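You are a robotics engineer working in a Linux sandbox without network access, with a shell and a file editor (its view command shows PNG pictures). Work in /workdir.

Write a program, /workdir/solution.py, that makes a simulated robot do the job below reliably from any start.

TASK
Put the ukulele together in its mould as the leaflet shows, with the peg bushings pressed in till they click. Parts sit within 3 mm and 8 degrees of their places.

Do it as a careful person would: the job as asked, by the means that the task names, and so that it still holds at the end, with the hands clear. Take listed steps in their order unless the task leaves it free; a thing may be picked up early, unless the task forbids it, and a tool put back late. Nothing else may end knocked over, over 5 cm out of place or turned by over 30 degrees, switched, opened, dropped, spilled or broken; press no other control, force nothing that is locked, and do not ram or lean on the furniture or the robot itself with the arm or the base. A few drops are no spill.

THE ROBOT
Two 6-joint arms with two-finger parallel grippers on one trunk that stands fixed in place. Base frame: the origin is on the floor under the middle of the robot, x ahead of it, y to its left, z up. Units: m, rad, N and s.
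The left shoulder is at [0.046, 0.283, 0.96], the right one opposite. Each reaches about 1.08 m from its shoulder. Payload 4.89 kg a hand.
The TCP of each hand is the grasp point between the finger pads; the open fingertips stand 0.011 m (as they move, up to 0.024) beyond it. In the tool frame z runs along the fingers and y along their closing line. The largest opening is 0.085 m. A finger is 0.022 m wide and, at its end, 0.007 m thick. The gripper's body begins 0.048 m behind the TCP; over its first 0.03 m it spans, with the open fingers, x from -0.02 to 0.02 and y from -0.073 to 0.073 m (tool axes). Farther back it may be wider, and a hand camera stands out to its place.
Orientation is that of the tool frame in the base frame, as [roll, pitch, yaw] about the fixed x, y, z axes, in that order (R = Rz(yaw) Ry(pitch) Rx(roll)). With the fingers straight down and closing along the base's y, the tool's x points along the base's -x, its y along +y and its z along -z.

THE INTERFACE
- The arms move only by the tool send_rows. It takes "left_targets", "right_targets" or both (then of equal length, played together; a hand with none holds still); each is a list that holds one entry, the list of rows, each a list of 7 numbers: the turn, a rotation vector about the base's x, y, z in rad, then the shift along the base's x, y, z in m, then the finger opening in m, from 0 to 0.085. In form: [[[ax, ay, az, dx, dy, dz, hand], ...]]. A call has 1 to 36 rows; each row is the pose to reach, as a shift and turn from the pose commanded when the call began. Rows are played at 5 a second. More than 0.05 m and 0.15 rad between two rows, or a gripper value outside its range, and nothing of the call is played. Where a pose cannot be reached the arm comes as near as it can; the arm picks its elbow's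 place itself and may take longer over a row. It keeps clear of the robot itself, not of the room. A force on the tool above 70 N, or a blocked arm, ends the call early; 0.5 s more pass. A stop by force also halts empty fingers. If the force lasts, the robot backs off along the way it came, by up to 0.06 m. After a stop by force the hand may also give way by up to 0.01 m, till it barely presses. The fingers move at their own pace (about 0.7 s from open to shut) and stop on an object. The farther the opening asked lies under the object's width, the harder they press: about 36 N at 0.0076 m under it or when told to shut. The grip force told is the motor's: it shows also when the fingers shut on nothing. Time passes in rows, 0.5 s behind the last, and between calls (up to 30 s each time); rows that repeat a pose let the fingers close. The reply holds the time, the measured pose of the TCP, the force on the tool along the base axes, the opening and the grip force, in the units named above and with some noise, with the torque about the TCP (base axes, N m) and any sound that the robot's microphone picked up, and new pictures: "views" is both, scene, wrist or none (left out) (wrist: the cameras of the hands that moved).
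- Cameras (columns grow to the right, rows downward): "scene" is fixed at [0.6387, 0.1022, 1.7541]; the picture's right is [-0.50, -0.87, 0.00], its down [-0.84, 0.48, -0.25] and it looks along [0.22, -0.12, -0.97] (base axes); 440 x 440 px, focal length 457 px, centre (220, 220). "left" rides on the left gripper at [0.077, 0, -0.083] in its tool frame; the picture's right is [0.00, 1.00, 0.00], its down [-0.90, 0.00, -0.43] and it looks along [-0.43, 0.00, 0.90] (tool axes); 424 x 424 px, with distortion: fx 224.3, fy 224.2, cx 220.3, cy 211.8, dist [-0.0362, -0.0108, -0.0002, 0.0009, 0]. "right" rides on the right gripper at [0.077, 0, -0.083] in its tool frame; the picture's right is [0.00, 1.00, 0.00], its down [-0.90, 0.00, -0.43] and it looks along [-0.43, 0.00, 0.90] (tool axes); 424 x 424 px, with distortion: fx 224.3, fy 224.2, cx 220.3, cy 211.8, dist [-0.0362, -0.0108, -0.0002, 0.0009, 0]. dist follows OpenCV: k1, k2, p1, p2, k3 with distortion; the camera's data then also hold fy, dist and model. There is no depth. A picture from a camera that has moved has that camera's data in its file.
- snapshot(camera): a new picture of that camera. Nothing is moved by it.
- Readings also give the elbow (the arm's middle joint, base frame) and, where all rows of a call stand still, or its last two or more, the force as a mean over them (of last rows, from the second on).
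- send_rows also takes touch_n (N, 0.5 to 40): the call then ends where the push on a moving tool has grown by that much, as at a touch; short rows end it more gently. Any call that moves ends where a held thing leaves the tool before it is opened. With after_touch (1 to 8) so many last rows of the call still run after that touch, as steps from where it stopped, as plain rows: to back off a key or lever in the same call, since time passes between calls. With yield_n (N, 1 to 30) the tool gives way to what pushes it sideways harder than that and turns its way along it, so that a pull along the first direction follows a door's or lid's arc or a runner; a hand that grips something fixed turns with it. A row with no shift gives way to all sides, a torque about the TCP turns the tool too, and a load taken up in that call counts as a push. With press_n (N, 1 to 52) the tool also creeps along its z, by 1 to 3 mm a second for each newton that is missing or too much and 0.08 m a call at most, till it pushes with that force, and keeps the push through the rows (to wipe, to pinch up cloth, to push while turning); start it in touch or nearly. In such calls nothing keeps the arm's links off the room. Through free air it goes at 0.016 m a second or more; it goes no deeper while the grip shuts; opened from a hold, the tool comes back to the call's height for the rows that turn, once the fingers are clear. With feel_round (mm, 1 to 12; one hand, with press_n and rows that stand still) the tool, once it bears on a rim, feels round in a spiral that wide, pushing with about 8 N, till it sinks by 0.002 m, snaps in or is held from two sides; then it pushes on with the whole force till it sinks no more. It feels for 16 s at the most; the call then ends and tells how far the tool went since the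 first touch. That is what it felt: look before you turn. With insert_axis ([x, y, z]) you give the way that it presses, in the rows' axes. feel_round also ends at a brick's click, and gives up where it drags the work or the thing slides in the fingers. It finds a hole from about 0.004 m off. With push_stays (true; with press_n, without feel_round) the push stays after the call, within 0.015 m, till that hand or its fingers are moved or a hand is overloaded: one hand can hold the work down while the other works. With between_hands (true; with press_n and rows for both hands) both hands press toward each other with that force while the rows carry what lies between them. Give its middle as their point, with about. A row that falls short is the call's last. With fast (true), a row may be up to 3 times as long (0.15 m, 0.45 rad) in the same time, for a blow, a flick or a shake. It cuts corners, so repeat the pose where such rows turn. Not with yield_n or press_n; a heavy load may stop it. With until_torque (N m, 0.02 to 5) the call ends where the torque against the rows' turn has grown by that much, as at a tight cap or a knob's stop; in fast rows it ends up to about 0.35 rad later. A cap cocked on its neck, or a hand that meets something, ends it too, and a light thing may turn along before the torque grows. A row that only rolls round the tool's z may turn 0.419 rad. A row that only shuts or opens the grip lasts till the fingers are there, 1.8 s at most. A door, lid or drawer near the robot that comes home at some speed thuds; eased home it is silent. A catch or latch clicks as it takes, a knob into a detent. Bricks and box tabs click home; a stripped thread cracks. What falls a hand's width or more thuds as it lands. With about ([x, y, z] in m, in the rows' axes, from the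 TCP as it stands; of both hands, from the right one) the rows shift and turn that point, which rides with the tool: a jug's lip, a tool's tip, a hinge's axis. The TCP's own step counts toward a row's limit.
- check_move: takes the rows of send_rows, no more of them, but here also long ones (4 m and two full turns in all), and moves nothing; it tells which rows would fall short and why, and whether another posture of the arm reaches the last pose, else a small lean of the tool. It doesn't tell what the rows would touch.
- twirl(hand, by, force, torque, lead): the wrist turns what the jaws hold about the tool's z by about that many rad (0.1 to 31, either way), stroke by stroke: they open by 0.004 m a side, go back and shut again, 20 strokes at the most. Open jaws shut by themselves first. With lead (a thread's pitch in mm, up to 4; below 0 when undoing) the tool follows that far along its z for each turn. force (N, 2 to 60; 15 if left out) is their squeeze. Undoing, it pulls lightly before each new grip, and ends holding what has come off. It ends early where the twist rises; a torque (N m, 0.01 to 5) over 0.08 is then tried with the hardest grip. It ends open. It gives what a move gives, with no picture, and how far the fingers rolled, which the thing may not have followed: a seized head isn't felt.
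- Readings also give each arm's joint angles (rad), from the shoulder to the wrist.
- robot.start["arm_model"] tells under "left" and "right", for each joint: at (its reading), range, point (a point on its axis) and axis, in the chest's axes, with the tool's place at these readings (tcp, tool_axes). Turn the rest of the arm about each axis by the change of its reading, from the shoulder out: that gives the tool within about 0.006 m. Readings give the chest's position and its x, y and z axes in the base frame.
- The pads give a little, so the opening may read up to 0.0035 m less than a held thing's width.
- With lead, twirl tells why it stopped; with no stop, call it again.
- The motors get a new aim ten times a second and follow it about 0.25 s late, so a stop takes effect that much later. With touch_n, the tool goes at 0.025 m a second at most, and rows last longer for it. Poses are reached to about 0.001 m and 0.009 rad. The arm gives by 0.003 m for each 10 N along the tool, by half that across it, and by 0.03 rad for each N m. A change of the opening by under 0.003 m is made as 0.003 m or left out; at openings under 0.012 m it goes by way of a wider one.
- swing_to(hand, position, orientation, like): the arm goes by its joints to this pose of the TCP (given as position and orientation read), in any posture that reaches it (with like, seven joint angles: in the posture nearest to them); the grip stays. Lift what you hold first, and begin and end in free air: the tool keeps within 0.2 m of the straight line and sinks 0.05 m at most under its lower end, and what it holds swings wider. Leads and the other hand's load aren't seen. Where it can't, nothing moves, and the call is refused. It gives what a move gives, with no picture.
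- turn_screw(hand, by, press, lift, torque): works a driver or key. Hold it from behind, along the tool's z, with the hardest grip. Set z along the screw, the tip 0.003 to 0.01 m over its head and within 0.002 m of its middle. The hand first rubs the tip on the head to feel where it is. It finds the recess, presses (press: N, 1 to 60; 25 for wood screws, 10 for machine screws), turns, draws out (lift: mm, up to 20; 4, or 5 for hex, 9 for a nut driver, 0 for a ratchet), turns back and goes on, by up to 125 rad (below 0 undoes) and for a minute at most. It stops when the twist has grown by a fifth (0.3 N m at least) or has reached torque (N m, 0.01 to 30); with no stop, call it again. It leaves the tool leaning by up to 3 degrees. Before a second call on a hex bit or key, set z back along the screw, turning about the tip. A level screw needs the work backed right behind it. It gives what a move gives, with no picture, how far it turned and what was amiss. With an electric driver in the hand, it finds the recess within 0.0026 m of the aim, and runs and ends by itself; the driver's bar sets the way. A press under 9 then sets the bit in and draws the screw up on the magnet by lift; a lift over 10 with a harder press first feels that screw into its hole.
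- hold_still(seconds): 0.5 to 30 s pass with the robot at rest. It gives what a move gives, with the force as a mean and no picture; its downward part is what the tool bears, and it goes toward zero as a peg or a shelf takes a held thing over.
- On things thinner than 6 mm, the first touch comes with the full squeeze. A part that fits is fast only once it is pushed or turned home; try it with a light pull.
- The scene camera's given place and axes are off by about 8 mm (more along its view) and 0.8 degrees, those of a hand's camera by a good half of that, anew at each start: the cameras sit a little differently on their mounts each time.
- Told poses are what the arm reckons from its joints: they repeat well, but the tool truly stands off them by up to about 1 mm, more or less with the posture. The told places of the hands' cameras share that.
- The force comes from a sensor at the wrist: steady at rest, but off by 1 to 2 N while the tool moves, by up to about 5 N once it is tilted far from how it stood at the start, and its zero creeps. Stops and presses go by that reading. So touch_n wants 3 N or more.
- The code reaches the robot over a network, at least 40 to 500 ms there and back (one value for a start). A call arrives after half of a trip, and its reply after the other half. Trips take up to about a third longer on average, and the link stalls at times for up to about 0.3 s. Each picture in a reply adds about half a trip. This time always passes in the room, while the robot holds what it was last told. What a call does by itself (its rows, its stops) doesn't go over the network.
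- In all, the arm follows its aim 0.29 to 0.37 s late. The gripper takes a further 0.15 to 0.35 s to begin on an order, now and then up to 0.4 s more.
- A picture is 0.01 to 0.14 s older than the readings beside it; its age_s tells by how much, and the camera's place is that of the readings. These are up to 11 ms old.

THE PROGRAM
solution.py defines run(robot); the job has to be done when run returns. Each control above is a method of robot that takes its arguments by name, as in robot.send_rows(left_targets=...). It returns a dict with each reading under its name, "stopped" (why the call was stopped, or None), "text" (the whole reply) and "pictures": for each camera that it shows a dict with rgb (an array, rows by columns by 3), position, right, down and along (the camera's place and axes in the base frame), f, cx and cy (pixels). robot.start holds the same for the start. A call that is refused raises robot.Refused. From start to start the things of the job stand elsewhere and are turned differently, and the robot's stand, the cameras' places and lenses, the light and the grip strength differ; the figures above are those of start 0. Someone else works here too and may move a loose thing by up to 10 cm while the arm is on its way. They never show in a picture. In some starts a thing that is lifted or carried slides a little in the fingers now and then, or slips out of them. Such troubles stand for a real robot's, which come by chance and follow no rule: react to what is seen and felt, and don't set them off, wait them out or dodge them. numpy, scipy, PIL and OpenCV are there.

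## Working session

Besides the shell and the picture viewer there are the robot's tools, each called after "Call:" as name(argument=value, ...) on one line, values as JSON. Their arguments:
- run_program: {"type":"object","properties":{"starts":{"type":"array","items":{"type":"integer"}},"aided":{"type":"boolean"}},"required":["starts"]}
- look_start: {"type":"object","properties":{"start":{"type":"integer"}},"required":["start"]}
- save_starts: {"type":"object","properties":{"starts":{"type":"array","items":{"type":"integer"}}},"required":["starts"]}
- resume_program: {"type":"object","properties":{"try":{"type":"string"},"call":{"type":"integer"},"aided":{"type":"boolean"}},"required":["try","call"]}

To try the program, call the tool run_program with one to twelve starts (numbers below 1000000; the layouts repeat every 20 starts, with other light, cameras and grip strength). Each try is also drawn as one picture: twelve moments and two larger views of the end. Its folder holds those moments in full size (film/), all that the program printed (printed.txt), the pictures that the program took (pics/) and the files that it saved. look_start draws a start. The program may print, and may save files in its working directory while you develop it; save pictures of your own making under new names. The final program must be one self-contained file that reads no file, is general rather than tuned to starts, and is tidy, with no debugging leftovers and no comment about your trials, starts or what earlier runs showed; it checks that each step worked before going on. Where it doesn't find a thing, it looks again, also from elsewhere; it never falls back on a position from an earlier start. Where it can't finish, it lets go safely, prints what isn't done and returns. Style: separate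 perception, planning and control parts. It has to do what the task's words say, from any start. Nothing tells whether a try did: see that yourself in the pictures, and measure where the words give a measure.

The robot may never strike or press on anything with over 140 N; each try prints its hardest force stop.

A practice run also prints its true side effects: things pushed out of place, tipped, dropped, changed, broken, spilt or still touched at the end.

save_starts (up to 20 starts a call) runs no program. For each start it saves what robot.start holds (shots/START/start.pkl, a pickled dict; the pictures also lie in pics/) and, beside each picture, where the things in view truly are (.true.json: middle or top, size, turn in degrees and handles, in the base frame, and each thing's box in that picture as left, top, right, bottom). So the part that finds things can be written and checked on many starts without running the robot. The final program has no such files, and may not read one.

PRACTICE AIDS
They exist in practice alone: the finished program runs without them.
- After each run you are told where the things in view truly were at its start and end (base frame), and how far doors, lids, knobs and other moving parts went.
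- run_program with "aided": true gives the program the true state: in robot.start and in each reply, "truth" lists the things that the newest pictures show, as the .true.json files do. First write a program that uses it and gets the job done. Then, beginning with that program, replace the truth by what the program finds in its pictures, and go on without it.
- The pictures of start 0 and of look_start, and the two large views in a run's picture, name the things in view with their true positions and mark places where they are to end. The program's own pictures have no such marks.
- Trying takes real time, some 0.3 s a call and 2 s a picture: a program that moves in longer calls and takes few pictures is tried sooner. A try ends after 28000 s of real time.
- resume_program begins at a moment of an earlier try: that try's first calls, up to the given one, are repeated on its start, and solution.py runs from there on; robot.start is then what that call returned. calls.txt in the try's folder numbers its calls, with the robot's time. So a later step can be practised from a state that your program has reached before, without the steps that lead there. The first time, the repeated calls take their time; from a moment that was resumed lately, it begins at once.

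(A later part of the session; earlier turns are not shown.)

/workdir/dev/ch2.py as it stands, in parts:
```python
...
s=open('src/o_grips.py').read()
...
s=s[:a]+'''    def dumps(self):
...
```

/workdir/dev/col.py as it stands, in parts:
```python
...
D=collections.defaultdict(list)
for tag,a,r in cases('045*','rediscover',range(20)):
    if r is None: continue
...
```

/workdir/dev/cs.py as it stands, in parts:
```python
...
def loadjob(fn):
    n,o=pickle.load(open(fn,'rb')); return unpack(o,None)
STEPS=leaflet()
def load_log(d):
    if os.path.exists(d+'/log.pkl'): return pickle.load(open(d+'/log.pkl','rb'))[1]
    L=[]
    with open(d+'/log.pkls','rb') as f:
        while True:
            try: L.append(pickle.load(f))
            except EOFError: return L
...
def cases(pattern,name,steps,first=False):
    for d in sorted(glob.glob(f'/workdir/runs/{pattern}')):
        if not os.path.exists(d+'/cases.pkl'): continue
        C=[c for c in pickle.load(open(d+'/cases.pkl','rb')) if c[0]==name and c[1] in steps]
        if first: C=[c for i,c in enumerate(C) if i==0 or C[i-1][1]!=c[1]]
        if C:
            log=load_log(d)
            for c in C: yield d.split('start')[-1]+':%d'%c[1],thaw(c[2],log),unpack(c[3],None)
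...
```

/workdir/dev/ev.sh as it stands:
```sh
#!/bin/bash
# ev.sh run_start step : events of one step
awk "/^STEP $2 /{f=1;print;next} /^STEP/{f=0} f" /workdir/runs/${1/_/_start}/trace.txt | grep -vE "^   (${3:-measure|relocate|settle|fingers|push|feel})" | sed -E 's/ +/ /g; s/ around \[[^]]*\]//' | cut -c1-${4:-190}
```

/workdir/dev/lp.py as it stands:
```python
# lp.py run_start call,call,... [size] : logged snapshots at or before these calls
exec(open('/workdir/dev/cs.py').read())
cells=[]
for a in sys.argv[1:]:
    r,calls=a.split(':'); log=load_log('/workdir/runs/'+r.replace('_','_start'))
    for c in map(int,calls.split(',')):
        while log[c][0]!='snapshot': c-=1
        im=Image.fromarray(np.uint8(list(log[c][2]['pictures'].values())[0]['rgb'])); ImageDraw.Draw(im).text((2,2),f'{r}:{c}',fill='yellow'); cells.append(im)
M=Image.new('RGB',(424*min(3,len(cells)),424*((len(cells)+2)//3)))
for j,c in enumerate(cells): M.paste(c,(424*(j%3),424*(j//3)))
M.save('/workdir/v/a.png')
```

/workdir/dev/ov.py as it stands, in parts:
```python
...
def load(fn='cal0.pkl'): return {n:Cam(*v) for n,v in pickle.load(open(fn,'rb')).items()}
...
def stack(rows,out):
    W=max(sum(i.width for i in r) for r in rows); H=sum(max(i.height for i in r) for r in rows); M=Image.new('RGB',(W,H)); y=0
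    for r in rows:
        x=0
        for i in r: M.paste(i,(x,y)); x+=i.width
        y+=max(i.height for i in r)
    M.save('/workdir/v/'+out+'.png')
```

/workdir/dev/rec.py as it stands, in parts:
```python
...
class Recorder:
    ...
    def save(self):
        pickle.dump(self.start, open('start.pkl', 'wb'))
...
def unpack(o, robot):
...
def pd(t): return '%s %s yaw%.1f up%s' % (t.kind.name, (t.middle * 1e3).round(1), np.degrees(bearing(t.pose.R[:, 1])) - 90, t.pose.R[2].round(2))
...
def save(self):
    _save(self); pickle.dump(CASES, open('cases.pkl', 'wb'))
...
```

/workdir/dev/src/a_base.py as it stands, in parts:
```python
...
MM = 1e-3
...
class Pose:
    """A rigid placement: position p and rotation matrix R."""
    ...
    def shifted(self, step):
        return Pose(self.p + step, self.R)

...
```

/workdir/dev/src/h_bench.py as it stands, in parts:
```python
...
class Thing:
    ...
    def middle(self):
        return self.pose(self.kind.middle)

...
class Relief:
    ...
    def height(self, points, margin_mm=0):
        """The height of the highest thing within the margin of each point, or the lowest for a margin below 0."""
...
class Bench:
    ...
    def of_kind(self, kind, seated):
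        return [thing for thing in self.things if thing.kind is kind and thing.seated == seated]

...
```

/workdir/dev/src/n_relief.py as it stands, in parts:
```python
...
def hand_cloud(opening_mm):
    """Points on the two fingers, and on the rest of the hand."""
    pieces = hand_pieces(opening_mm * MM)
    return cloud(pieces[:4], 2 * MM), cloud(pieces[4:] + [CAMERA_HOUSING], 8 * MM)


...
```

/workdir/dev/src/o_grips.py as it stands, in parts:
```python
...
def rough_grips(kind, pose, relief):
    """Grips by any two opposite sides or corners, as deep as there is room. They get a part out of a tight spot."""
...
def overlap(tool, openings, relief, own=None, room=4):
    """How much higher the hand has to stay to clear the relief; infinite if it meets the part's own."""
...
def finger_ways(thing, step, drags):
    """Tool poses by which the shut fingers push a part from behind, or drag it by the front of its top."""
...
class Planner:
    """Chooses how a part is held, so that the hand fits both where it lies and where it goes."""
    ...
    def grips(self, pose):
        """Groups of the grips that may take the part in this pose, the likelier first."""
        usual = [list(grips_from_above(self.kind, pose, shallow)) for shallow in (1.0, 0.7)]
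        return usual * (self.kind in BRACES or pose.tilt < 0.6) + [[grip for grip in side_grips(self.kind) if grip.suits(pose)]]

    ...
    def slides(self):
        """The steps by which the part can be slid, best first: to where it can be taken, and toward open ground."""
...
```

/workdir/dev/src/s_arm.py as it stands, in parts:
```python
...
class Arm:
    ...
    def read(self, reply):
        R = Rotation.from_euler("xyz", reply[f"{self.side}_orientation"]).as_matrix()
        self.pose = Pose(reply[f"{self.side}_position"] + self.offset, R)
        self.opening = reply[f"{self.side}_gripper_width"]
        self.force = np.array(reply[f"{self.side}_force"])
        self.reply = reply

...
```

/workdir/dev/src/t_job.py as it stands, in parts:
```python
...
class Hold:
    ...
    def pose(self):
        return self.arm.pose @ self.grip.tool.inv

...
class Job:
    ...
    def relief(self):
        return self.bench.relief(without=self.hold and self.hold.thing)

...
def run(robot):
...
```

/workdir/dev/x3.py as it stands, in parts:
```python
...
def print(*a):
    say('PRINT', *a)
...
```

```bash
cd /workdir/dev; cat d2.py | head -70; cat m1.py; cat src/n_relief.py | sed -n 16,24p; cat src/d_hand.py
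```

```text
# synthetic fallen parts (settled on the relief): plans.  d2.py STATE seed n steps...
exec(open('/workdir/dev/cs.py').read())
import time,re
rng=np.random.default_rng(int(sys.argv[2]))
def scene(k):
    job=loadjob(sys.argv[1]); b=job.bench
    for step in STEPS[:k]:
        host=b.of_kind(step.host,True)[0]
        if sum(t.kind is step.kind and t.seated for t in b.things)>sum(s.kind is step.kind for s in STEPS[:STEPS.index(step)]): continue
        thing=b.of_kind(step.kind,False)[0]; thing.pose,thing.seated=host.pose@step.seat,True
    step=STEPS[k]; return job,b,step,b.of_kind(step.host,True)[0],b.of_kind(step.kind,False)[0]
def settle(kind,pose,ground,most=50):
    pts=cloud(kind.pieces,max(1.5*MM,kind.radius/40))-kind.middle; m=pose(kind.middle); R=pose.R
    def z(R):
        q=pts@R.T; return np.max(ground.height(q+m,0)-q[:,2])
    R0=R
    for st in (4,4,2,1,.5):
        for _ in range(12):
            c=[turn(heading(a)*st*DEG)@R for a in np.arange(16)*np.pi/8+bearing(R[:,0])]+[R]
            c=[r for r in c if np.linalg.norm(turn_vector(r@R0.T))<most*DEG]
            best=min(c[::-1],key=z)
            if best is R: break
            R=best
    return Pose(np.r_[m[:2],z(R)]-R@kind.middle,R)
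def chain(job,b,step,host,thing,ground):
    kind=thing.kind; txt='%s'%(pd(thing)); b.tries=[]
    for hop in range(6):
        t=time.time(); P=Planner(b,job.models,thing,step,host.pose); plan=P.direct(thing.pose)
        if plan: txt+=' | DIRECT %.0fs'%(time.time()-t); break
        if lies_far(b,thing): txt+=' | far'; break
        plan=P.detour()
        if not plan:
            t1=time.time()-t; sw=P.sweep()
            if not sw: txt+=' | NONE %.0fs'%(time.time()-t); break
            d=sw.poses[-1].p-sw.poses[0].p; txt+=' | %s %s %.0f+%.0fs'%('drag' if sw.drags else 'push',(d*1e3).round()[:2],t1,time.time()-t-t1)
            thing.pose=settle(kind,laid_flat(kind,thing.pose.shifted(d),ground),ground); continue
        txt+=' | %s %s up%s %.0fs'%(plan.side[0],gd(plan.grip,thing.pose),plan.goal.R[2].round(1),time.time()-t)
        thing.pose=plan.goal if plan.goal.tilt<.05 else rolled_level(kind,settle(kind,laid_flat(kind,plan.goal,ground),ground))
    else: txt+=' | ENDLESS'
    return txt
if __name__=='__main__':
  for k in map(int,sys.argv[4:]):
    job,b,step,host,thing=scene(k); kind=step.kind; home=thing.middle; R0=thing.pose.R; seat=host.pose@step.seat; ground=b.relief(without=thing)
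    for trial in range(int(sys.argv[3])):
        while True:
            big=bool(kind.stand)
            p=home+(seat(kind.middle)-home)*rng.uniform(0,1)+rng.normal(0,.005 if big else .025,3)
            R=turn(Z*rng.normal(0,.06))@R0 if big else turn(Z*rng.uniform(0,7))@kind.lies[rng.integers(1 if kind in (PEG,PIN) else 0,len(kind.lies))]
            pose=settle(kind,Pose(p-R@kind.middle,R),ground)
            if np.linalg.norm(turn_vector(pose.R@R.T))<42*DEG: break
        thing.pose=rolled_level(kind,pose); thing.astray=True
        out=chain(job,b,step,host,thing,ground)
        if os.environ.get('ALL') or re.search('NONE|ENDLESS|drag|push',out): print(k,out,flush=True)
exec(open('/workdir/dev/cs.py').read())
job=loadjob(sys.argv[1]); b=job.bench
r=b.relief()
xs,ys=np.arange(.62,1.14,.001),np.arange(.46,-.36,-.001)
P=np.stack(np.meshgrid(ys,xs[::-1]),-1)[...,::-1]
h=(r.height(P)-b.floor)/MM
im=cv2.applyColorMap(np.uint8(np.clip(h*3.3,0,255)),cv2.COLORMAP_TURBO)
im=cv2.resize(im,None,fx=1.5,fy=1.5,interpolation=cv2.INTER_NEAREST)
for x in np.arange(650,1140,50): cv2.putText(im,str(x),(0,int((1139-x)*1.5)),0,.4,(255,255,255))
for y in np.arange(-350,460,50): cv2.putText(im,str(y),(int((460-y)*1.5),770),0,.4,(255,255,255))
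cv2.imwrite('/workdir/v/a.png',im)
@lru_cache(maxsize=None)
def hand_cloud(opening_mm):
    """Points on the two fingers, and on the rest of the hand."""
    pieces = hand_pieces(opening_mm * MM)
    return cloud(pieces[:4], 2 * MM), cloud(pieces[4:] + [CAMERA_HOUSING], 8 * MM)


@lru_cache(maxsize=None)
def part_cloud(kind):


# The gripper, in its tool frame.
CAMERA_MOUNT = Pose([0.0769, 0, -0.0834], [[0, -0.9026, -0.4305], [1, 0, 0], [0, -0.4305, 0.9026]])
WIDEST = 0.085
FINGER_WIDTH = 0.022


def fingertip(opening):
    """How far the fingertips stand beyond the TCP; they swing forward as they close."""
    return np.sqrt(0.0575 ** 2 - (0.037 - (WIDEST - opening) / 2) ** 2) - 0.033


def hand_pieces(opening):
    """The gripper as convex pieces: fingers, their links, the body and the camera."""
    y, tip = opening / 2 / MM, fingertip(opening) / MM
    sections = [
        (11, [(y, tip), (y + 7, tip), (y + 7, tip - 38), (y, tip - 38)]),
        (8, [(y + 7, tip - 4), (y + 13, tip - 8), (y + 16, tip - 38), (y + 2, tip - 38)]),
        (14, [(y + 2, tip - 36), (y + 14, tip - 36), (y + 31, tip - 48), (y + 31, tip - 57), (y + 2, tip - 52)]),
        (20, [(y + 1, tip - 42), (y + 8, tip - 38), (y + 15, tip - 45), (21, -78), (6, -74)]),
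        (14, [(y + 20, tip - 47), (y + 31, tip - 48), (58 + y / 4, -62 - y / 2), (58 + y / 4, -95), (28, -90)]),
    ]
    pieces = [np.array([(x, side * a, b) for x in (-half, half) for a, b in corners]) * MM
              for half, corners in sections for side in (-1, 1)]
    return pieces + [block(0, 0, 62, 32, -80, -58), turned((76, -63), (76, -190))]


CAMERA_HOUSING = block(70, 0, 64, 56, -135, -70)


def finger_edges(opening):
    """The edges of the fingers that show in the hand's own camera."""
    y, tip = opening / 2 / MM, fingertip(opening) / MM
    lines = []
    for side in (-1, 1):
        for a, b, outward, tint, count in [
                ((-11, 0.08, -7), (-11, 0.08, -30), -X, DARKER, 8),
                ((-5, -0.12, -0.38), (4, -0.12, -0.38), Z, DARKER, 5),
                ((11, 1.43, -8), (11, 1.43, -33), -Y, LIGHTER, 8),
                ((11, 6.64, -18), (11, 6.64, -33), Y, LIGHTER, 8),
                ((11, 2.5, -37.5), (11, 5.8, -37.5), -Z, LIGHTER, 4)]:
            mirror = np.array([1, side, 1])
            lines.append(line(np.add(a, (0, y, tip)) * mirror, np.add(b, (0, y, tip)) * mirror,
                              outward * mirror, tint, count))
    return Shape(*lines)


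def ahead(tool):
    """The level direction that is up in the picture of the tool's camera."""
    return unit(cross(Z, tool.R[:, 1]))


def way_out(tool):
    """The steepest way up between the pads."""
    return unit(Z - tool.R[:, 1] * tool.R[2, 1])
```

```bash
cd /workdir/dev; cat > rp.py <<'E'
# rp.py run_start step [index] : load the bench as it was at a rediscover case
exec(open('/workdir/dev/cs.py').read())
import time
def situation(run,k,idx=0,near=None):
    d='/workdir/runs/'+run.replace('_','_start'); job=loadjob(d+'/state%02d.pkl'%k); b=job.bench
    C=[c for c in pickle.load(open(d+'/cases.pkl','rb')) if c[0]=='rediscover' and c[1]==k and c[3]]
    if near is not None: C=[c for c in C if np.linalg.norm(unpack(c[3],None).middle[:2]*1e3-near)<4]
    c=C[idx]; b.things=unpack(c[2][2],None); thing=unpack(c[3],None); b.things.append(thing); step=STEPS[k]
    host=b.of_kind(step.host,True)[0]
    return job,b,step,host,thing
E
cat > /tmp/a.py <<'E'
exec(open('/workdir/dev/rp.py').read())
job,b,step,host,thing=situation('045_213',6,0,(858,77.5)); print(pd(thing), thing.pose.R.round(2), thing.pose.p)
P=Planner(b,job.models,thing,step,host.pose)
print([len(g) for g in P.grips(thing.pose)], len(list(rough_grips(thing.kind,thing.pose,P.relief))))
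S=P.slides(); print(np.array(S)*1e3)
for st in S[:12]:
  for drags in (False,True):
    best=min((max(overlap(p,(0,),P.relief,room=2) for p in (s,s.shifted(st))),i) for i,s in enumerate(finger_ways(thing,st,drags)))
    print(st*1e3,drags,best)
r=b.relief()
xs,ys=np.arange(.78,.94,.001),np.arange(.16,0,-.001)
Pt=np.stack(np.meshgrid(ys,xs[::-1]),-1)[...,::-1]
h=(r.height(Pt)-b.floor)/MM
cv2.imwrite('/workdir/v/b.png',cv2.resize(cv2.applyColorMap(np.uint8(np.clip(h*3.3,0,255)),cv2.COLORMAP_TURBO),None,fx=3,fy=3,interpolation=0))
E
python3 /tmp/a.py; python3 lp.py 045_213:353,355,357; python3 -c "
from PIL import Image
a=Image.open('/workdir/v/a.png');b=Image.open('/workdir/v/b.png');M=Image.new('RGB',(a.width+b.width,max(a.height,b.height)));M.paste(a);M.paste(b,(a.width,0));M.save('/workdir/v/a.png')"
```

```text
tuning peg [858.3  77.5 746.5] yaw22.8 up[0. 1. 0.] [[ 0.92 -0.    0.39]
 [ 0.39  0.   -0.92]
 [ 0.    1.    0.  ]] [0.85 0.1  0.75]
[304] 0
[[ -9.46 -74.4    0.  ]
 [-29.01  69.16   0.  ]
 [-17.4   41.5    0.  ]
 [ -5.68 -44.64   0.  ]
 [ -9.67  23.05   0.  ]
 [ -3.15 -24.8    0.  ]]
[ -9.46 -74.4    0.  ] False (0.04579182515969786, 89)
[ -9.46 -74.4    0.  ] True (0.011464263570212728, 31)
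[-29.01  69.16   0.  ] False (0.03154561449552577, 105)
[-29.01  69.16   0.  ] True (0.011464263570212728, 31)
[-17.4  41.5   0. ] False (0.03154561449552577, 105)
[-17.4  41.5   0. ] True (0.011464263570212728, 31)
[ -5.68 -44.64   0.  ] False (0.04579182515969786, 89)
[ -5.68 -44.64   0.  ] True (0.011464263570212728, 31)
[-9.67 23.05  0.  ] False (0.0453216933336396, 257)
[-9.67 23.05  0.  ] True (0.011464263570212728, 31)
[ -3.15 -24.8    0.  ] False (0.04579182515969786, 89)
[ -3.15 -24.8    0.  ] True (0.011464263570212728, 31)
```

View /workdir/v/a.png

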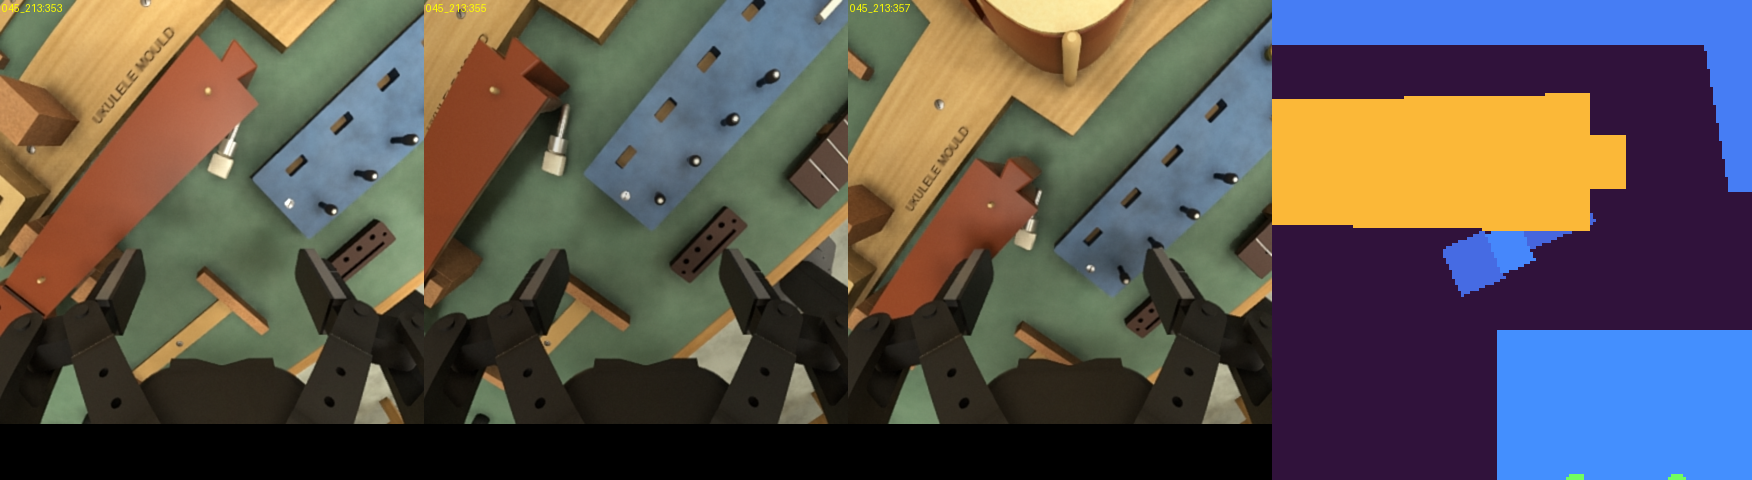

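```bash
cd /workdir/dev; ./ev.sh 045_214 15 "measure|settle" 200 | grep -v "found 0\.[0-5]" | head -70; ./ev.sh 045_215 7 "measure|settle" 200 | head -20
```

```text
STEP 15 saddle call 847 t 2346.7 cpu 647 MB 773
 plan right saddle [ 776.8 -199.9 756.4] yaw0.0 up[-0. 0. 1.] | A [0 0] w3 lean26 az-90 | A [0 0] w3 lean26 az-0 call 847
 relocate [-0.43 -2.11 -0.02 0. -0. -4.49] m0.50 a0.55 n88
PRINT saddle: the saddle does not show where it was
 found 0.99 saddle [ 780. -200.4 755.3] yaw0.1 up[-1. -0. -0.] True TRUTH [([781.0, -201.0, 755.0], 0.0, 90)] cpu 8 call 857
 detour saddle [ 780. -200.4 755.3] yaw-179.9 up[-1. 0. 0.] ('right', 'B 10.0 w49 lean45 az0', 'A 10.0 w49 lean45 az0', 'saddle [736.7 318.4 757.6] yaw0.0 up[0. 0. 1.]') cpu 3
 relocate [-0.26 0.14 -0.17 0.37 -0.81 1.58] m0.97 a0.82 n195
 feel 4 asked -9.2 went [-0.1 0. -8.1] True F [ 3.9 0.9 -3.5] w 0.0548
 fingers 0.0 50.0 F [ 2.9 0.4 -4.3]
 feel 15 asked 6.0 went [-0.2 -0.1 6.1] False F [ 3.9 0.1 -5.2] w 0.05
 fingers 58.0 58.8 F [-0.2 1.4 -2.1]
 fingers 0.0 0.0 F [-0.3 2.3 -2.7]
 FORCED 0.2542092180946392
PRINT saddle: the part slipped out of the fingers
 SLIP saddle after 11.2 s [ 30.9 135. 28. ] call 870
 fingers 12.0 12.0 F [-0.5 2.2 -2.3]
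 found 0.99 saddle [732.1 -92.3 741.5] yaw-223.8 up[-1. 0. 0.] True TRUTH [([732.0, -92.0, 741.0], 157.0, 90)] cpu 12 call 879
 detour saddle [732.1 -92.3 741.5] yaw-223.8 up[-1. 0. 0.] ('left', 'A -10.0 w49 lean3 az136', 'A -10.0 w49 lean3 az180', 'saddle [736.7 318.4 753.5] yaw-180.0 up[-1. 0. 0.]') cpu 6
 relocate [ 0.38 -0.44 0.56 -0.1 0.03 -4.47] m0.71 a0.29 n203
 feel 4 asked -12.9 went [ -0.1 0. -13.5] False F [-2.1 -0.3 -0.7] w 0.0548
 fingers 0.0 0.0 F [-1.5 -0.1 0.2]
PRINT saddle: the fingers missed the saddle
 fingers 12.0 12.0 F [-1.5 0.2 2.3]
 found 0.98 saddle [731.1 -92.2 741.2] yaw-223.9 up[-1. -0. -0.] True TRUTH [([732.0, -92.0, 741.0], 136.0, 90)] cpu 5 call 895
 detour saddle [731.1 -92.2 741.2] yaw-223.9 up[-1. -0. -0.] ('left', 'A -10.0 w49 lean3 az136', 'A -10.0 w49 lean3 az-180', 'saddle [736.7 318.4 753.5] yaw-180.0 up[-1. 0. 0.]') cpu 6
 relocate [-0.42 -0.22 1.32 -0.02 0.1 0.02] m0.71 a0.29 n203
 feel 4 asked -4.9 went [ 0.3 -0.2 -4.8] False F [-1.6 -0.3 -0.7] w 0.0548
 fingers 0.0 0.0 F [-2. -0.3 -0.6]
PRINT saddle: the fingers missed the saddle
 fingers 12.0 12.0 F [-1.8 -0.4 -0.1]
 found 0.98 saddle [730.9 -92.9 741.3] yaw-223.3 up[-1. 0. 0.] True TRUTH [([731.0, -93.0, 741.0], -55.0, 90)] cpu 8 call 912
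 shove right saddle [730.9 -92.9 741.3] yaw-223.3 up[-1. 0. 0.] lean5 az0 [ 1.59 -74.98 0. ] call 913
 feel 3.0 asked -12.0 went [ 0.2 0.1 -12.4] False F [ 0. 0.6 -0.6] w 0.0
 found 0.97 saddle [ 736.3 -156.6 741. ] yaw-46.2 up[-1. 0. 0.] True TRUTH [([737.0, -157.0, 741.0], -46.0, 90)] cpu 7 call 923
 detour saddle [ 736.3 -156.6 741. ] yaw-226.2 up[-1. -0. -0.] None cpu 15
PRINT saddle: there is no way to take the saddle
 found 0.99 saddle [ 736.4 -156.7 741.5] yaw-226.3 up[-1. -0. -0.] True TRUTH [([737.0, -157.0, 741.0], -46.0, 90)] cpu 6 call 930
 detour saddle [ 736.4 -156.7 741.5] yaw-226.3 up[-1. -0. -0.] None cpu 11
 shove right saddle [ 736.4 -156.7 741.5] yaw-226.3 up[-1. -0. -0.] lean5 az0 [-3.61 24.74 0. ] call 931
 feel 3.0 asked -12.0 went [ 0.1 0.1 -12.6] False F [ 0.2 0.2 -1.4] w 0.0
 found 1.03 saddle [ 729.8 -144.5 741.1] yaw-220.9 up[-1. 0. -0.] True TRUTH [([730.0, -145.0, 741.0], -42.0, 90)] cpu 5 call 941
 detour saddle [ 729.8 -144.5 741.1] yaw-220.9 up[-1. 0. -0.] ('left', 'A -10.0 w50 lean3 az150', 'A -10.0 w50 lean3 az-170', 'saddle [736.7 318.4 753.5] yaw-180.0 up[-1. 0. 0.]') cpu 4
 relocate [-0.47 0.16 0.69 0.02 0.04 -1.87] m0.70 a0.28 n203
 feel 4 asked -2.9 went [ 0.1 -0.2 -3. ] False F [-1.7 1.1 -0.4] w 0.0556
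 fingers 0.0 0.0 F [-0.9 1. 1.5]
PRINT saddle: the fingers missed the saddle
 fingers 12.0 12.0 F [-1.5 0.3 2.8]
 found 1.00 saddle [ 729.2 -148.6 741.4] yaw-215.4 up[-1. 0. -0.] True TRUTH [([730.0, -149.0, 741.0], -38.0, 90)] cpu 6 call 958
PRINT TROUBLE 15 the saddle could not be put in
STEP 7 neck call 290 t 739.5 cpu 164 MB 362
 plan left neck [884.2 194.6 767.2] yaw-90.0 up[-0. -0. 1.] | A [-115 0] w39 lean38 az-90 | A [-115 0] w39 lean38 az-90 call 290
 relocate [-0.62 0.4 0.06 -1.6 0.04 0.96] m0.86 a0.87 n454
 feel 4 asked -0.0 went [0. 0. 0.1] False F [ 0.4 -0.6 0. ] w 0.0536
 fingers 0.0 40.0 F [ 1. -1.2 -0.2]
 fingers 48.0 48.4 F [ 0.2 -0.4 -0.7]
 fingers 0.0 0.0 F [ 0.7 -1.1 -0.8]
 FORCED 0.6471513485310755
PRINT neck: the part slipped out of the fingers
 SLIP neck after 7.3 s [ 38.2 -20.1 51. ] call 301
 fingers 12.0 11.9 F [ 0.4 -1.1 -0.5]
 found 0.38 neck [958.7 135.9 779.5] yaw-90.2 up[ 0. -0. 1.] True TRUTH [([929.0, 167.0, 797.0], -101.0, 93)] cpu 18 call 309
 found 0.38 neck [958.7 135.9 779.5] yaw-90.2 up[ 0. -0. 1.] True TRUTH [([929.0, 167.0, 797.0], -101.0, 93)] cpu 43 call 309
 found 0.33 neck [937.8 168.4 779.4] yaw82.8 up[-0. -0. 1.] True TRUTH [([929.0, 167.0, 797.0], -101.0, 93)] cpu 18 call 337
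 found 0.38 neck [933.9 182.1 779.4] yaw80.0 up[ 0. -0. 1.] True TRUTH [([929.0, 167.0, 797.0], -101.0, 93)] cpu 26 call 337
 found 0.32 neck [854.8 38.1 779.4] yaw-92.4 up[0. 0. 1.] True TRUTH [([929.0, 167.0, 797.0], -101.0, 93)] cpu 12 call 343
 found 0.36 neck [853.9 68.7 804.2] yaw81.4 up[-0. -0. 1.] True TRUTH [([929.0, 167.0, 797.0], -101.0, 93)] cpu 16 call 343
 found 0.27 neck [ 741.1 -133.5 767.9] yaw-88.7 up[0. 0. 1.] True TRUTH [([929.0, 167.0, 797.0], -101.0, 93)] cpu 12 call 350
 found 0.41 neck [696.5 -83.2 785. ] yaw-88.8 up[-0. 0. 1.] True TRUTH [([929.0, 167.0, 797.0], -101.0, 93)] cpu 15 call 350
 found 0.30 neck [917.7 86.9 781.6] yaw-171.1 up[-0. 0. 1.] True TRUTH [([929.0, 167.0, 797.0], -101.0, 93)] cpu 12 call 357
```

```bash
cd /workdir/dev; cat > /tmp/a.py <<'E'
exec(open('/workdir/dev/rp.py').read())
log=load_log('/workdir/runs/045_start214'); job=loadjob('/workdir/runs/045_start214/state15.pkl'); print(job.bench.floor, job.arms['left'].offset)
for k in list(range(879,890))+list(range(896,906))+list(range(941,952)):
    m,kw,r=log[k]
    if m=='snapshot': print(k,'snap',[(np.round(np.array(t['centre'])*1e3,1),t['yaw']) for t in r['truth'] if 'saddle' in t['name']]); continue
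    s='left'
    if s+'_targets' not in kw: continue
    R=Rotation.from_euler('xyz',r[s+'_orientation']).as_matrix(); P=Pose(r[s+'_position'],R); w=r[s+'_gripper_width']
    print(k,len(kw[s+'_targets'][0]),P.p*1e3,'w %.1f'%(w*1e3),'tipz %.1f'%(P(hand_cloud(round(w*1e3))[0])[:,2].min()*1e3),r[s+'_force'],kw.get('touch_n'),r['stopped'])
E
python3 /tmp/a.py; python3 lp.py 045_214:883,899,945
```

```text
0.7399622743976889 [0. 0. 0.]
879 12 [702.1 -40.8 781.3] w 54.8 tipz 759.4 [-1.5, 0.1, -0.6] None None
880 snap [(array([732., -92., 741.]), 157.0)]
881 31 [ 741.8 -101.4  785.5] w 54.8 tipz 764.8 [-1.5, -0.2, -0.5] None None
882 snap [(array([732., -92., 741.]), 157.0)]
883 5 [726.3 -85.9 779.9] w 54.8 tipz 759.2 [-1.7, -0.2, -0.6] None None
884 4 [726.2 -85.9 766.4] w 54.8 tipz 745.7 [-2.1, -0.3, -0.7] 4 None
885 2 [726.5 -85.6 767.4] w 0.0 tipz 742.6 [-1.5, -0.1, 0.2] None None
886 2 [726.8 -85.6 767.7] w 12.0 tipz 742.6 [-1.5, 0.2, 2.3] None None
887 4 [726.  -85.7 786.7] w 12.0 tipz 761.6 [-1.3, -0.1, -1.0] None None
888 32 [555.  442.2 984.6] w 12.0 tipz 958.5 [-1.7, 0.4, -0.8] None None
896 20 [700.6 -40.6 786.6] w 54.8 tipz 764.8 [-1.8, 0.2, -0.2] None None
897 snap [(array([732., -92., 741.]), 136.0)]
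898 31 [ 741.  -101.8  785.1] w 54.8 tipz 764.4 [-2.1, -0.6, -0.1] None None
899 snap [(array([732., -92., 741.]), 136.0)]
900 6 [725.3 -86.3 772.2] w 54.8 tipz 751.5 [-1.5, 0.3, -0.8] None None
901 2 [725.6 -86.5 767.4] w 54.8 tipz 746.7 [-1.6, -0.3, -0.7] 4 None
902 2 [725.5 -86.5 767.4] w 0.0 tipz 742.6 [-2.0, -0.3, -0.6] None None
903 2 [725.6 -86.5 767.7] w 12.0 tipz 742.7 [-1.8, -0.4, -0.1] None None
904 4 [725.5 -86.2 787.6] w 12.0 tipz 762.6 [-1.2, 0.0, -0.6] None None
905 32 [554.9 441.6 984.4] w 12.0 tipz 958.4 [-1.5, 0.7, -0.9] None None
942 22 [701.7 -90.9 781.4] w 55.6 tipz 759.8 [-1.4, 0.4, -0.3] None None
943 snap [(array([ 730., -145.,  741.]), -42.0)]
944 29 [ 741.7 -151.1  785. ] w 55.6 tipz 764.5 [-1.6, 0.6, -0.2] None None
945 snap [(array([ 730., -145.,  741.]), -42.0)]
946 6 [ 722.6 -140.6  769.5] w 55.6 tipz 749.0 [-2.0, 1.1, 0.1] None None
947 1 [ 722.7 -140.8  766.5] w 55.6 tipz 746.0 [-1.7, 1.1, -0.4] 4 None
948 2 [ 722.9 -140.6  767.1] w 0.0 tipz 742.3 [-0.9, 1.0, 1.5] None None
949 2 [ 722.9 -140.8  767.4] w 12.0 tipz 742.4 [-1.5, 0.3, 2.8] None None
950 4 [ 722.4 -140.9  786.3] w 12.0 tipz 761.3 [-1.6, 0.1, -0.4] None None
951 30 [555.5 441.3 983.8] w 12.0 tipz 957.8 [-1.9, 0.8, -0.4] None None
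```

View /workdir/v/a.png

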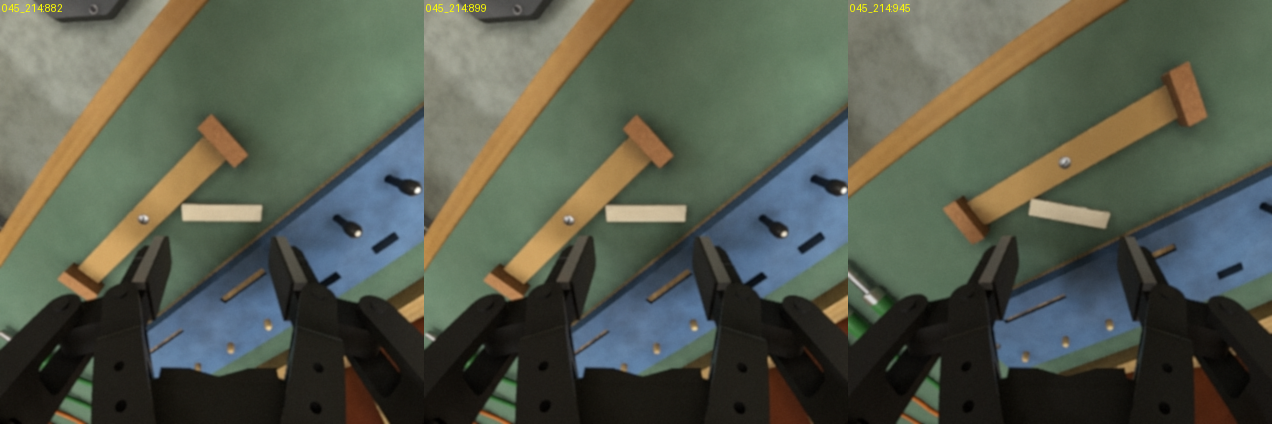

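```bash
cd /workdir/dev; ./ev.sh 045_211 0 "measure|settle|relocate|fingers|feel" 170 | head -40;  ./ev.sh 045_212 0 "measure|settle|relocate|fingers|feel" 170 | head -44; cat src/p_braces.py
```

```text
STEP 0 short brace call 21 t 34.8 cpu 39 MB 226
 ferry short brace [1023.7 143.7 752.4] yaw-186.1 up[-0. -0.11 0.99] lean24 az-55 roll17 call 26
 ! stopped in row 12 (left hand): the held thing left the tool; the commanded pose is now the measured one
PRINT short brace: the part slipped out of the fingers
 SLIP short brace after 83.2 s [1021.5 270.5 786.9] call 30
 found 1.07 short brace [1038.5 185.5 748.9] yaw-17.8 up[-1. -0.09 -0. ] False TRUTH [([1038.0, 186.0, 749.0], -90.0, 88)] cpu 10 call 38
 shove left short brace [1038.5 185.8 749.1] yaw-17.8 up[-1. -0.09 -0. ] lean24 az-19 [26.47 84.46 -0.01] call 42
 found 1.03 short brace [1047.5 220.2 743.1] yaw-197.5 up[-1. 0. 0.] False TRUTH [([1047.0, 220.0, 743.0], 73.0, 90)] cpu 9 call 52
 shove left short brace [1046.7 220.5 743.2] yaw-197.6 up[-1. 0. 0.01] lean26 az8 [14.05 45.7 0.01] call 57
 found 1.05 short brace [1052.9 234.1 742.7] yaw-197.7 up[-1. 0.01 0. ] False TRUTH [([1052.0, 234.0, 743.0], 162.0, 90)] cpu 8 call 68
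 shove left short brace [1052.4 234.6 743.3] yaw-197.8 up[-1. 0.01 0. ] lean33 az8 [-15.43 5.95 0.27] call 73
 found 1.06 short brace [1044.9 235.8 743.5] yaw-10.4 up[-1. -0. -0.] False TRUTH [([1044.0, 236.0, 743.0], 170.0, 90)] cpu 11 call 84
 shove left short brace [1044.9 236. 743.1] yaw-10.5 up[-1. -0.01 -0. ] lean37 az-61 [ 6.75 37.68 -0.08] call 88
 found 1.05 short brace [1051.4 271.3 742.9] yaw-190.0 up[-1. 0. 0.] False TRUTH [([1051.0, 271.0, 743.0], 170.0, 90)] cpu 12 call 98
 shove left short brace [1051.1 271.1 743. ] yaw-190.1 up[-1. 0. 0.] lean28 az8 [-16.83 3.58 0.04] call 103
 found 1.06 short brace [1043.5 272. 743.1] yaw-182.4 up[-1. 0. 0.] False TRUTH [([1043.0, 272.0, 743.0], 179.0, 90)] cpu 12 call 114
 shove left short brace [1043.2 272.1 743.2] yaw-182.4 up[-1. 0. 0.] lean23 az8 [-17.46 1.02 -0.11] call 119
 found 1.07 short brace [1035.5 271.7 743.2] yaw5.0 up[-1. -0. -0.] False TRUTH [([1035.0, 272.0, 743.0], -174.0, 90)] cpu 8 call 130
 shove left short brace [1035.1 272.1 743.3] yaw5.0 up[-1. -0. -0.] lean19 az8 [-17.41 -1.45 -0.24] call 135
 found 1.07 short brace [1026.4 270.2 743.1] yaw13.2 up[-1. -0. -0.] False TRUTH [([1026.0, 270.0, 743.0], -167.0, 90)] cpu 11 call 146
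 plan right short brace [1026.4 270.2 743.1] yaw13.2 up[-1. -0. -0.] | A [ 0 40] w11 lean42 az-77 | A [ 0 -10] w7 lean26 az-0 call 146
 sight moved [0.17 0.17 0.3 ] [-0.06 -0.12 -0.03] ('truth', [-0.7, 0.5, -0.4], 39, 39)
 sight moved [ 0.87 -1.22 -0.53] [-0.01 0.11 -0.11] ('truth', [-1.2, 0.3, -0.1], 0, 0)
 rock True [-0.52 -1.05 -0.13]
STEP 0 short brace call 21 t 34.0 cpu 40 MB 231
 ferry short brace [1021.3 141.3 752.5] yaw-186.6 up[ 0. -0.11 0.99] lean19 az-38 roll17 call 26
 FORCED 0.11887238083688786
PRINT short brace: the part slipped out of the fingers
 SLIP short brace after 85.0 s [1021.3 187.1 790.1] call 33
 found 1.06 short brace [1032.2 141.7 750.3] yaw-17.7 up[-0.99 0.11 -0. ] False TRUTH [([1033.0, 142.0, 751.0], 90.0, 92)] cpu 9 call 41
 shove left short brace [1032.5 142.3 749. ] yaw-17.8 up[-0.99 0.11 -0. ] lean30 az8 [ 34.11 110.3 -0.17] call 45
 found 1.02 short brace [1034.5 151.2 751.4] yaw-14.9 up[-1. -0.01 0. ] False TRUTH [([1035.0, 152.0, 751.0], 90.0, 90)] cpu 8 call 58
 shove left short brace [1035. 151.8 750.4] yaw-14.9 up[-1. -0. 0.] lean27 az-35 [ 30.19 114.72 -0.03] call 62
 found 1.04 short brace [1045.7 221.5 743.5] yaw-9.8 up[-1. -0.01 -0. ] False TRUTH [([1046.0, 222.0, 743.0], 94.0, 90)] cpu 7 call 72
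 shove left short brace [1046.2 220.9 744.2] yaw-9.9 up[-1. -0.01 -0. ] lean28 az8 [ 9.35 51.29 -0. ] call 77
 found 1.05 short brace [1045.6 221.6 743.8] yaw-9.8 up[-1. -0. -0.] False TRUTH [([1046.0, 222.0, 743.0], 96.0, 90)] cpu 11 call 88
 shove left short brace [1046.3 221.2 743.6] yaw-9.9 up[-1. -0. -0.01] lean28 az-38 [ 6.12 53.41 -0.26] call 93
 found 1.01 short brace [1046.3 228.6 743.4] yaw-9.9 up[-1. -0. -0.] True TRUTH [([1047.0, 229.0, 743.0], 170.0, 90)] cpu 10 call 105
 shove left short brace [1046.6 228.2 743.5] yaw-10.0 up[-1. -0. -0.] lean28 az8 [ 8.05 43.4 0.03] call 110
 found 1.05 short brace [1053.5 256.4 743.1] yaw-190.4 up[-1. 0. 0.] False TRUTH [([1054.0, 257.0, 743.0], 170.0, 90)] cpu 8 call 121
 shove left short brace [1053.7 256.3 744. ] yaw-190.5 up[-1. 0. 0.01] lean30 az8 [-15.47 3.58 0.13] call 126
 found 1.07 short brace [1045.1 257.3 743.5] yaw-182.7 up[-1. 0. 0.] False TRUTH [([1046.0, 258.0, 743.0], 178.0, 90)] cpu 8 call 137
 shove left short brace [1045.5 256.9 743.5] yaw-182.8 up[-1. 0.01 0. ] lean42 az-41 [ 0.03 31.71 -0.84] call 142
 found 1.05 short brace [1046. 283.4 743.6] yaw-182.3 up[-1. 0. 0.] False TRUTH [([1047.0, 284.0, 743.0], 177.0, 90)] cpu 9 call 153
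 shove left short brace [1046.2 283.5 743.4] yaw-182.3 up[-1. 0. 0.] lean23 az-20 [-21.18 0.28 -0.16] call 157
 found 1.06 short brace [1033.4 282.7 743.3] yaw8.5 up[-1. -0. -0.] False TRUTH [([1034.0, 283.0, 743.0], -170.0, 90)] cpu 9 call 167
 shove left short brace [1033.6 283.3 743. ] yaw8.4 up[-1. -0.01 -0. ] lean17 az-20 [-23.78 -4.27 -0.3 ] call 171
 found 1.07 short brace [1020.4 279.4 743.4] yaw20.7 up[-1. -0. -0.] False TRUTH [([1021.0, 280.0, 743.0], -158.0, 90)] cpu 7 call 182
 plan right short brace [1020.4 279.4 743.4] yaw20.7 up[-1. -0. -0.] | A [ 0 40] w11 lean34 az-69 | A [ 0 -10] w7 lean26 az-0 call 182
 sight moved [-0.37 0.03 0.42] [-0.11 0.06 -0. ] ('truth', [-0.4, -0.3, -0.0], 43, 43)
 sight moved [-1.26 0.42 -0.11] [-0.08 -0.01 0.17] ('truth', [0.9, 0.9, -0.3], 0, 0)
 rock True [ 0.45 -1.05 -0.65]


# The braces lie too far off for a square grip, so they are first brought to the free bench beyond
# the mould's head. This is the place there for a brace's near end, in the mould's frame.
LANDING = Pose.level(np.array([-388, 5, 0]) * MM, np.pi / 2 + 24 * DEG)
SHOVE_GOAL = -330 * MM


def lies_far(bench, thing):
    """Whether it is a brace that lies behind the mould's neck or beyond its head."""
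    u, v, _ = bench.mould.inv(thing.middle) / MM
    return thing.kind in BRACES and (u < 0 and v > 30 or u < -295 and v > -20)


@dataclass
class Ferry:
    """A slanted grip on a brace: where the tool takes it and where it sets it down."""
    tool: Pose
    opening: float
    landing: Pose


def plan_ferry(bench, model, brace):
    """The least slanted grip that has a good bite on the brace, or None."""
    relief = bench.relief(without=brace)
    frame, half = lying_frame(brace.kind, brace.pose)
    landed = bench.mould @ LANDING @ Pose(half * (0, -1, 1))
    best, lowest = None, np.inf
    for along, lean in product(np.arange(half[1] - 0.009, 0, -0.008), np.arange(0, 41, 8) * DEG):
        for roll in np.arange(0, 36) * DEG:
            local, opening, bite = slanted(half, along, lean, roll, -3 * MM)
            if model.reaches(tool := frame @ local, tool.shifted(way_out(tool) * 0.02)):
                break
        else:
            continue
        rise = max(0.0, 1.0 * MM - relief.clearance(tool(hand_cloud(round(opening / MM))[0]), 1))
        local, opening, bite = slanted(half, along, lean, roll, rise - 3 * MM)
        spare = bite / MM - 2 - roll / (8 * DEG)
        cost = roll / (10 * DEG) - min(spare, 3)
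        tool, landing = frame @ local, landed @ Pose(R=turn(Y * roll)) @ local
        landing = clear_of(relief, landing, hand_cloud(round(opening / MM))[0], 0.5 * MM)
        if (spare > 0 and cost < lowest and model.reaches(tool, landing.shifted(Z * 0.02))
                and all(overlap(pose, (opening,), relief) <= 0 for pose in (tool, landing))):
            best, lowest = Ferry(tool, opening, landing), cost
    return best


def slanted(half, along, lean, roll, rise):
    """A rolled tool in a brace's lying frame, its opening, and how far the upper pad overlaps the brace.

    The lower pad's tip stands by 'rise' above the brace's underside.
    """
    gap, rolled = 1.8 * MM, turn(-Y * roll)
    R = rolled @ leaning(-np.pi / 2, lean)
    corner = np.array([-half[0] - gap - min(rise, 0) * np.tan(roll), along, rise - half[2]])
    across, _, bite = (half - corner) @ rolled
    opening = max(across + gap, 0.0125)
    return Pose(corner - R @ [-FINGER_WIDTH / 2, -np.sign(R[0, 1]) * opening / 2, fingertip(opening)], R), opening, bite


@dataclass
class Stroke:
    """A fingertip's way from one of some starts, at one of some depths. It may have to be 'square' to its way."""
    starts: list
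    way: np.ndarray
    length: float
    depths: tuple
    square: bool = False

    def worth(self, poses):
        """How far it can be relied on to move the brace, in poses."""
        skew = wrap(bearing(poses[0].R[:, 1]) - bearing(self.way), np.pi) / DEG if self.square and poses else 0
        return len(poses) * (1 if -7 < skew < 3 else 0.6 if skew < 0 else 0.15)


def strokes(bench, brace):
    """Ways to move a brace with a fingertip, best first.

    A brace beyond the rack's middle, or past the mould's head, is pulled round by its end. Any other is
    pushed lengthwise from behind or, where there is no room for that, dragged by its top. One that points
    toward the robot is swung round by its near end. On the bare bench a rail may lever it, so pulls are short there.
    """
    frame, half = lying_frame(brace.kind, brace.pose)
    across, along = unit(frame.R.T[:2] * (1, 1, 0))
    tail = frame(half * (0, -1, 1))
    to_go = bench.mould.inv(tail)[0] - 2 * half[1] - SHOVE_GOAL
    length = np.clip(to_go + 0.01, 0.03, 0.12)
    tops = tail + np.outer(np.arange(0.008, 2 * half[1], 0.012), frame.R[:, 1])
    head = frame(half - Y * 0.008)
    pull = Stroke([head], -across, 0.032 if head[2] > bench.floor + 2 * half[2] + 4 * MM else 0.018, (4, 2.5))
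    push = Stroke([tail], along, length, (6.5, 4, 2.5), square=True)
    drag = Stroke(tops, along, length, (1.5,))
    near = tops if along[0] > 0 else tops[::-1]
    swing = Stroke(near[:4], unit(((bench.mould @ LANDING).p - near[0]) * (1, 1, 0)), 0.03, (1.5,))
    if abs(along[0]) > 0.8:
        return [swing, drag]
    return ([pull, push] if to_go < 0.005 else [pull, drag] if bench.mould.inv(frame.p)[1] > 0.09 else [push, drag]) + [swing]


def plan_shove(bench, model, brace):
    """The poses of the longest stroke by which the shut fingers move a brace nearer, or None."""
    relief, own = bench.relief(without=brace), Relief(bench.floor, brace.pieces)
    for stroke in strokes(bench, brace):
        best, square = [], (bearing(stroke.way) - np.pi / 2) * stroke.square
        for start, depth, spin, azimuth in product(stroke.starts, stroke.depths, (0, -20, -40), (8, -1, -20, -38, -50)):
            points = start + np.outer(np.arange(0, stroke.length, 0.004), stroke.way)
            poses = list(takewhile(lambda pose: overlap(pose, (0,), relief, room=2) <= 0,
                                   shoving(model, points, square + azimuth * DEG, spin * DEG, depth * MM)))
            if len(poses) > 4 and stroke.worth(poses) > 1.15 * stroke.worth(best):
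                backs = [poses[0].shifted(-stroke.way * back) for back in np.arange(0, 12, 0.5) * MM]
                behind = [pose for pose in backs
                          if len(stroke.starts) > 1 or own.clearance(pose(hand_cloud(0)[0]), 2) > 0]
                if behind and overlap(behind[0], (0,), relief, room=2) <= 0:
                    best = behind[:1] + poses[1:]
        if best:
            return best
    return None


def shoving(model, points, azimuth, spin, depth):
    """Tool poses, as steep as the reach allows, whose foremost corner hangs a depth under each point."""
    corners = np.array([(-FINGER_WIDTH / 2, y, fingertip(0)) for y in (-0.007, 0.007)])
    leans = np.arange(10, 50) * DEG
    for point in points:
        for lean in leans:
            R = leaning(azimuth, lean) @ turn(Z * spin)
            pose = Pose(point - R @ corners[np.argmax(corners @ R[1])] - R[:, 2] * depth / R[2, 2], R)
            if model.reaches(pose, pose.shifted(X * 5 * MM)):
                break
        else:
            return
        leans = lean + np.arange(-2, 3) * DEG
        yield pose


def rocking(kind, far, side, roll, short):
    """The way of a brace into its notches, which leave it almost no play, in the frame of its seat.

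    It enters rolled, 'short' of its place and with the far end lower, so that one corner finds its notch with
    room to spare. From the notch's back, the other end comes down, and the brace is laid against
    one cheek and set upright. 'far' and 'side' are the signs of that corner's y and x.
    """
    half = kind.corners.max(0) * (side, far, 0)

    def stance(roll, lift, inset, short, depth):
        R = turn(-X * far * lift * MM / abs(2 * half[1])) @ turn(Y * side * roll)
        return Pose(half + np.array([-side * inset, -far * short, BRACE_SECTION[1] - depth]) * MM - R @ half, R)

    deep = 4.4
    entry = [stance(roll, 13, 1.6, short, depth) for depth in (-3, deep)]
    way = [stance(roll, lift, 1.6, 0, deep) for lift in (13, 2)]
    way += [stance(angle, 2 * angle / roll, deep * np.tan(angle) - 1.5, 0, deep) for angle in np.linspace(roll, 0, 8)]
    return entry, way + [stance(0, 0, -0.2, 0.4, deep)]


def plan_rocking(model, kind, seat, grip, short=2.0):
    """The tool poses by which a brace enters and is rocked in, and the way to its far end; None if out of reach."""
    far = np.sign(ahead(seat @ grip.tool) @ seat.R[:, 1])
    for roll, side in product(np.array([20, 14, 8]) * DEG, (1, -1)):
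        entry, way = ([seat @ pose @ grip.tool for pose in poses] for poses in rocking(kind, far, side, roll, short))
        if model.reaches(*entry, *way, reserve=0.1):
            return entry, way, seat.R[:, 1] * far
    return None
```

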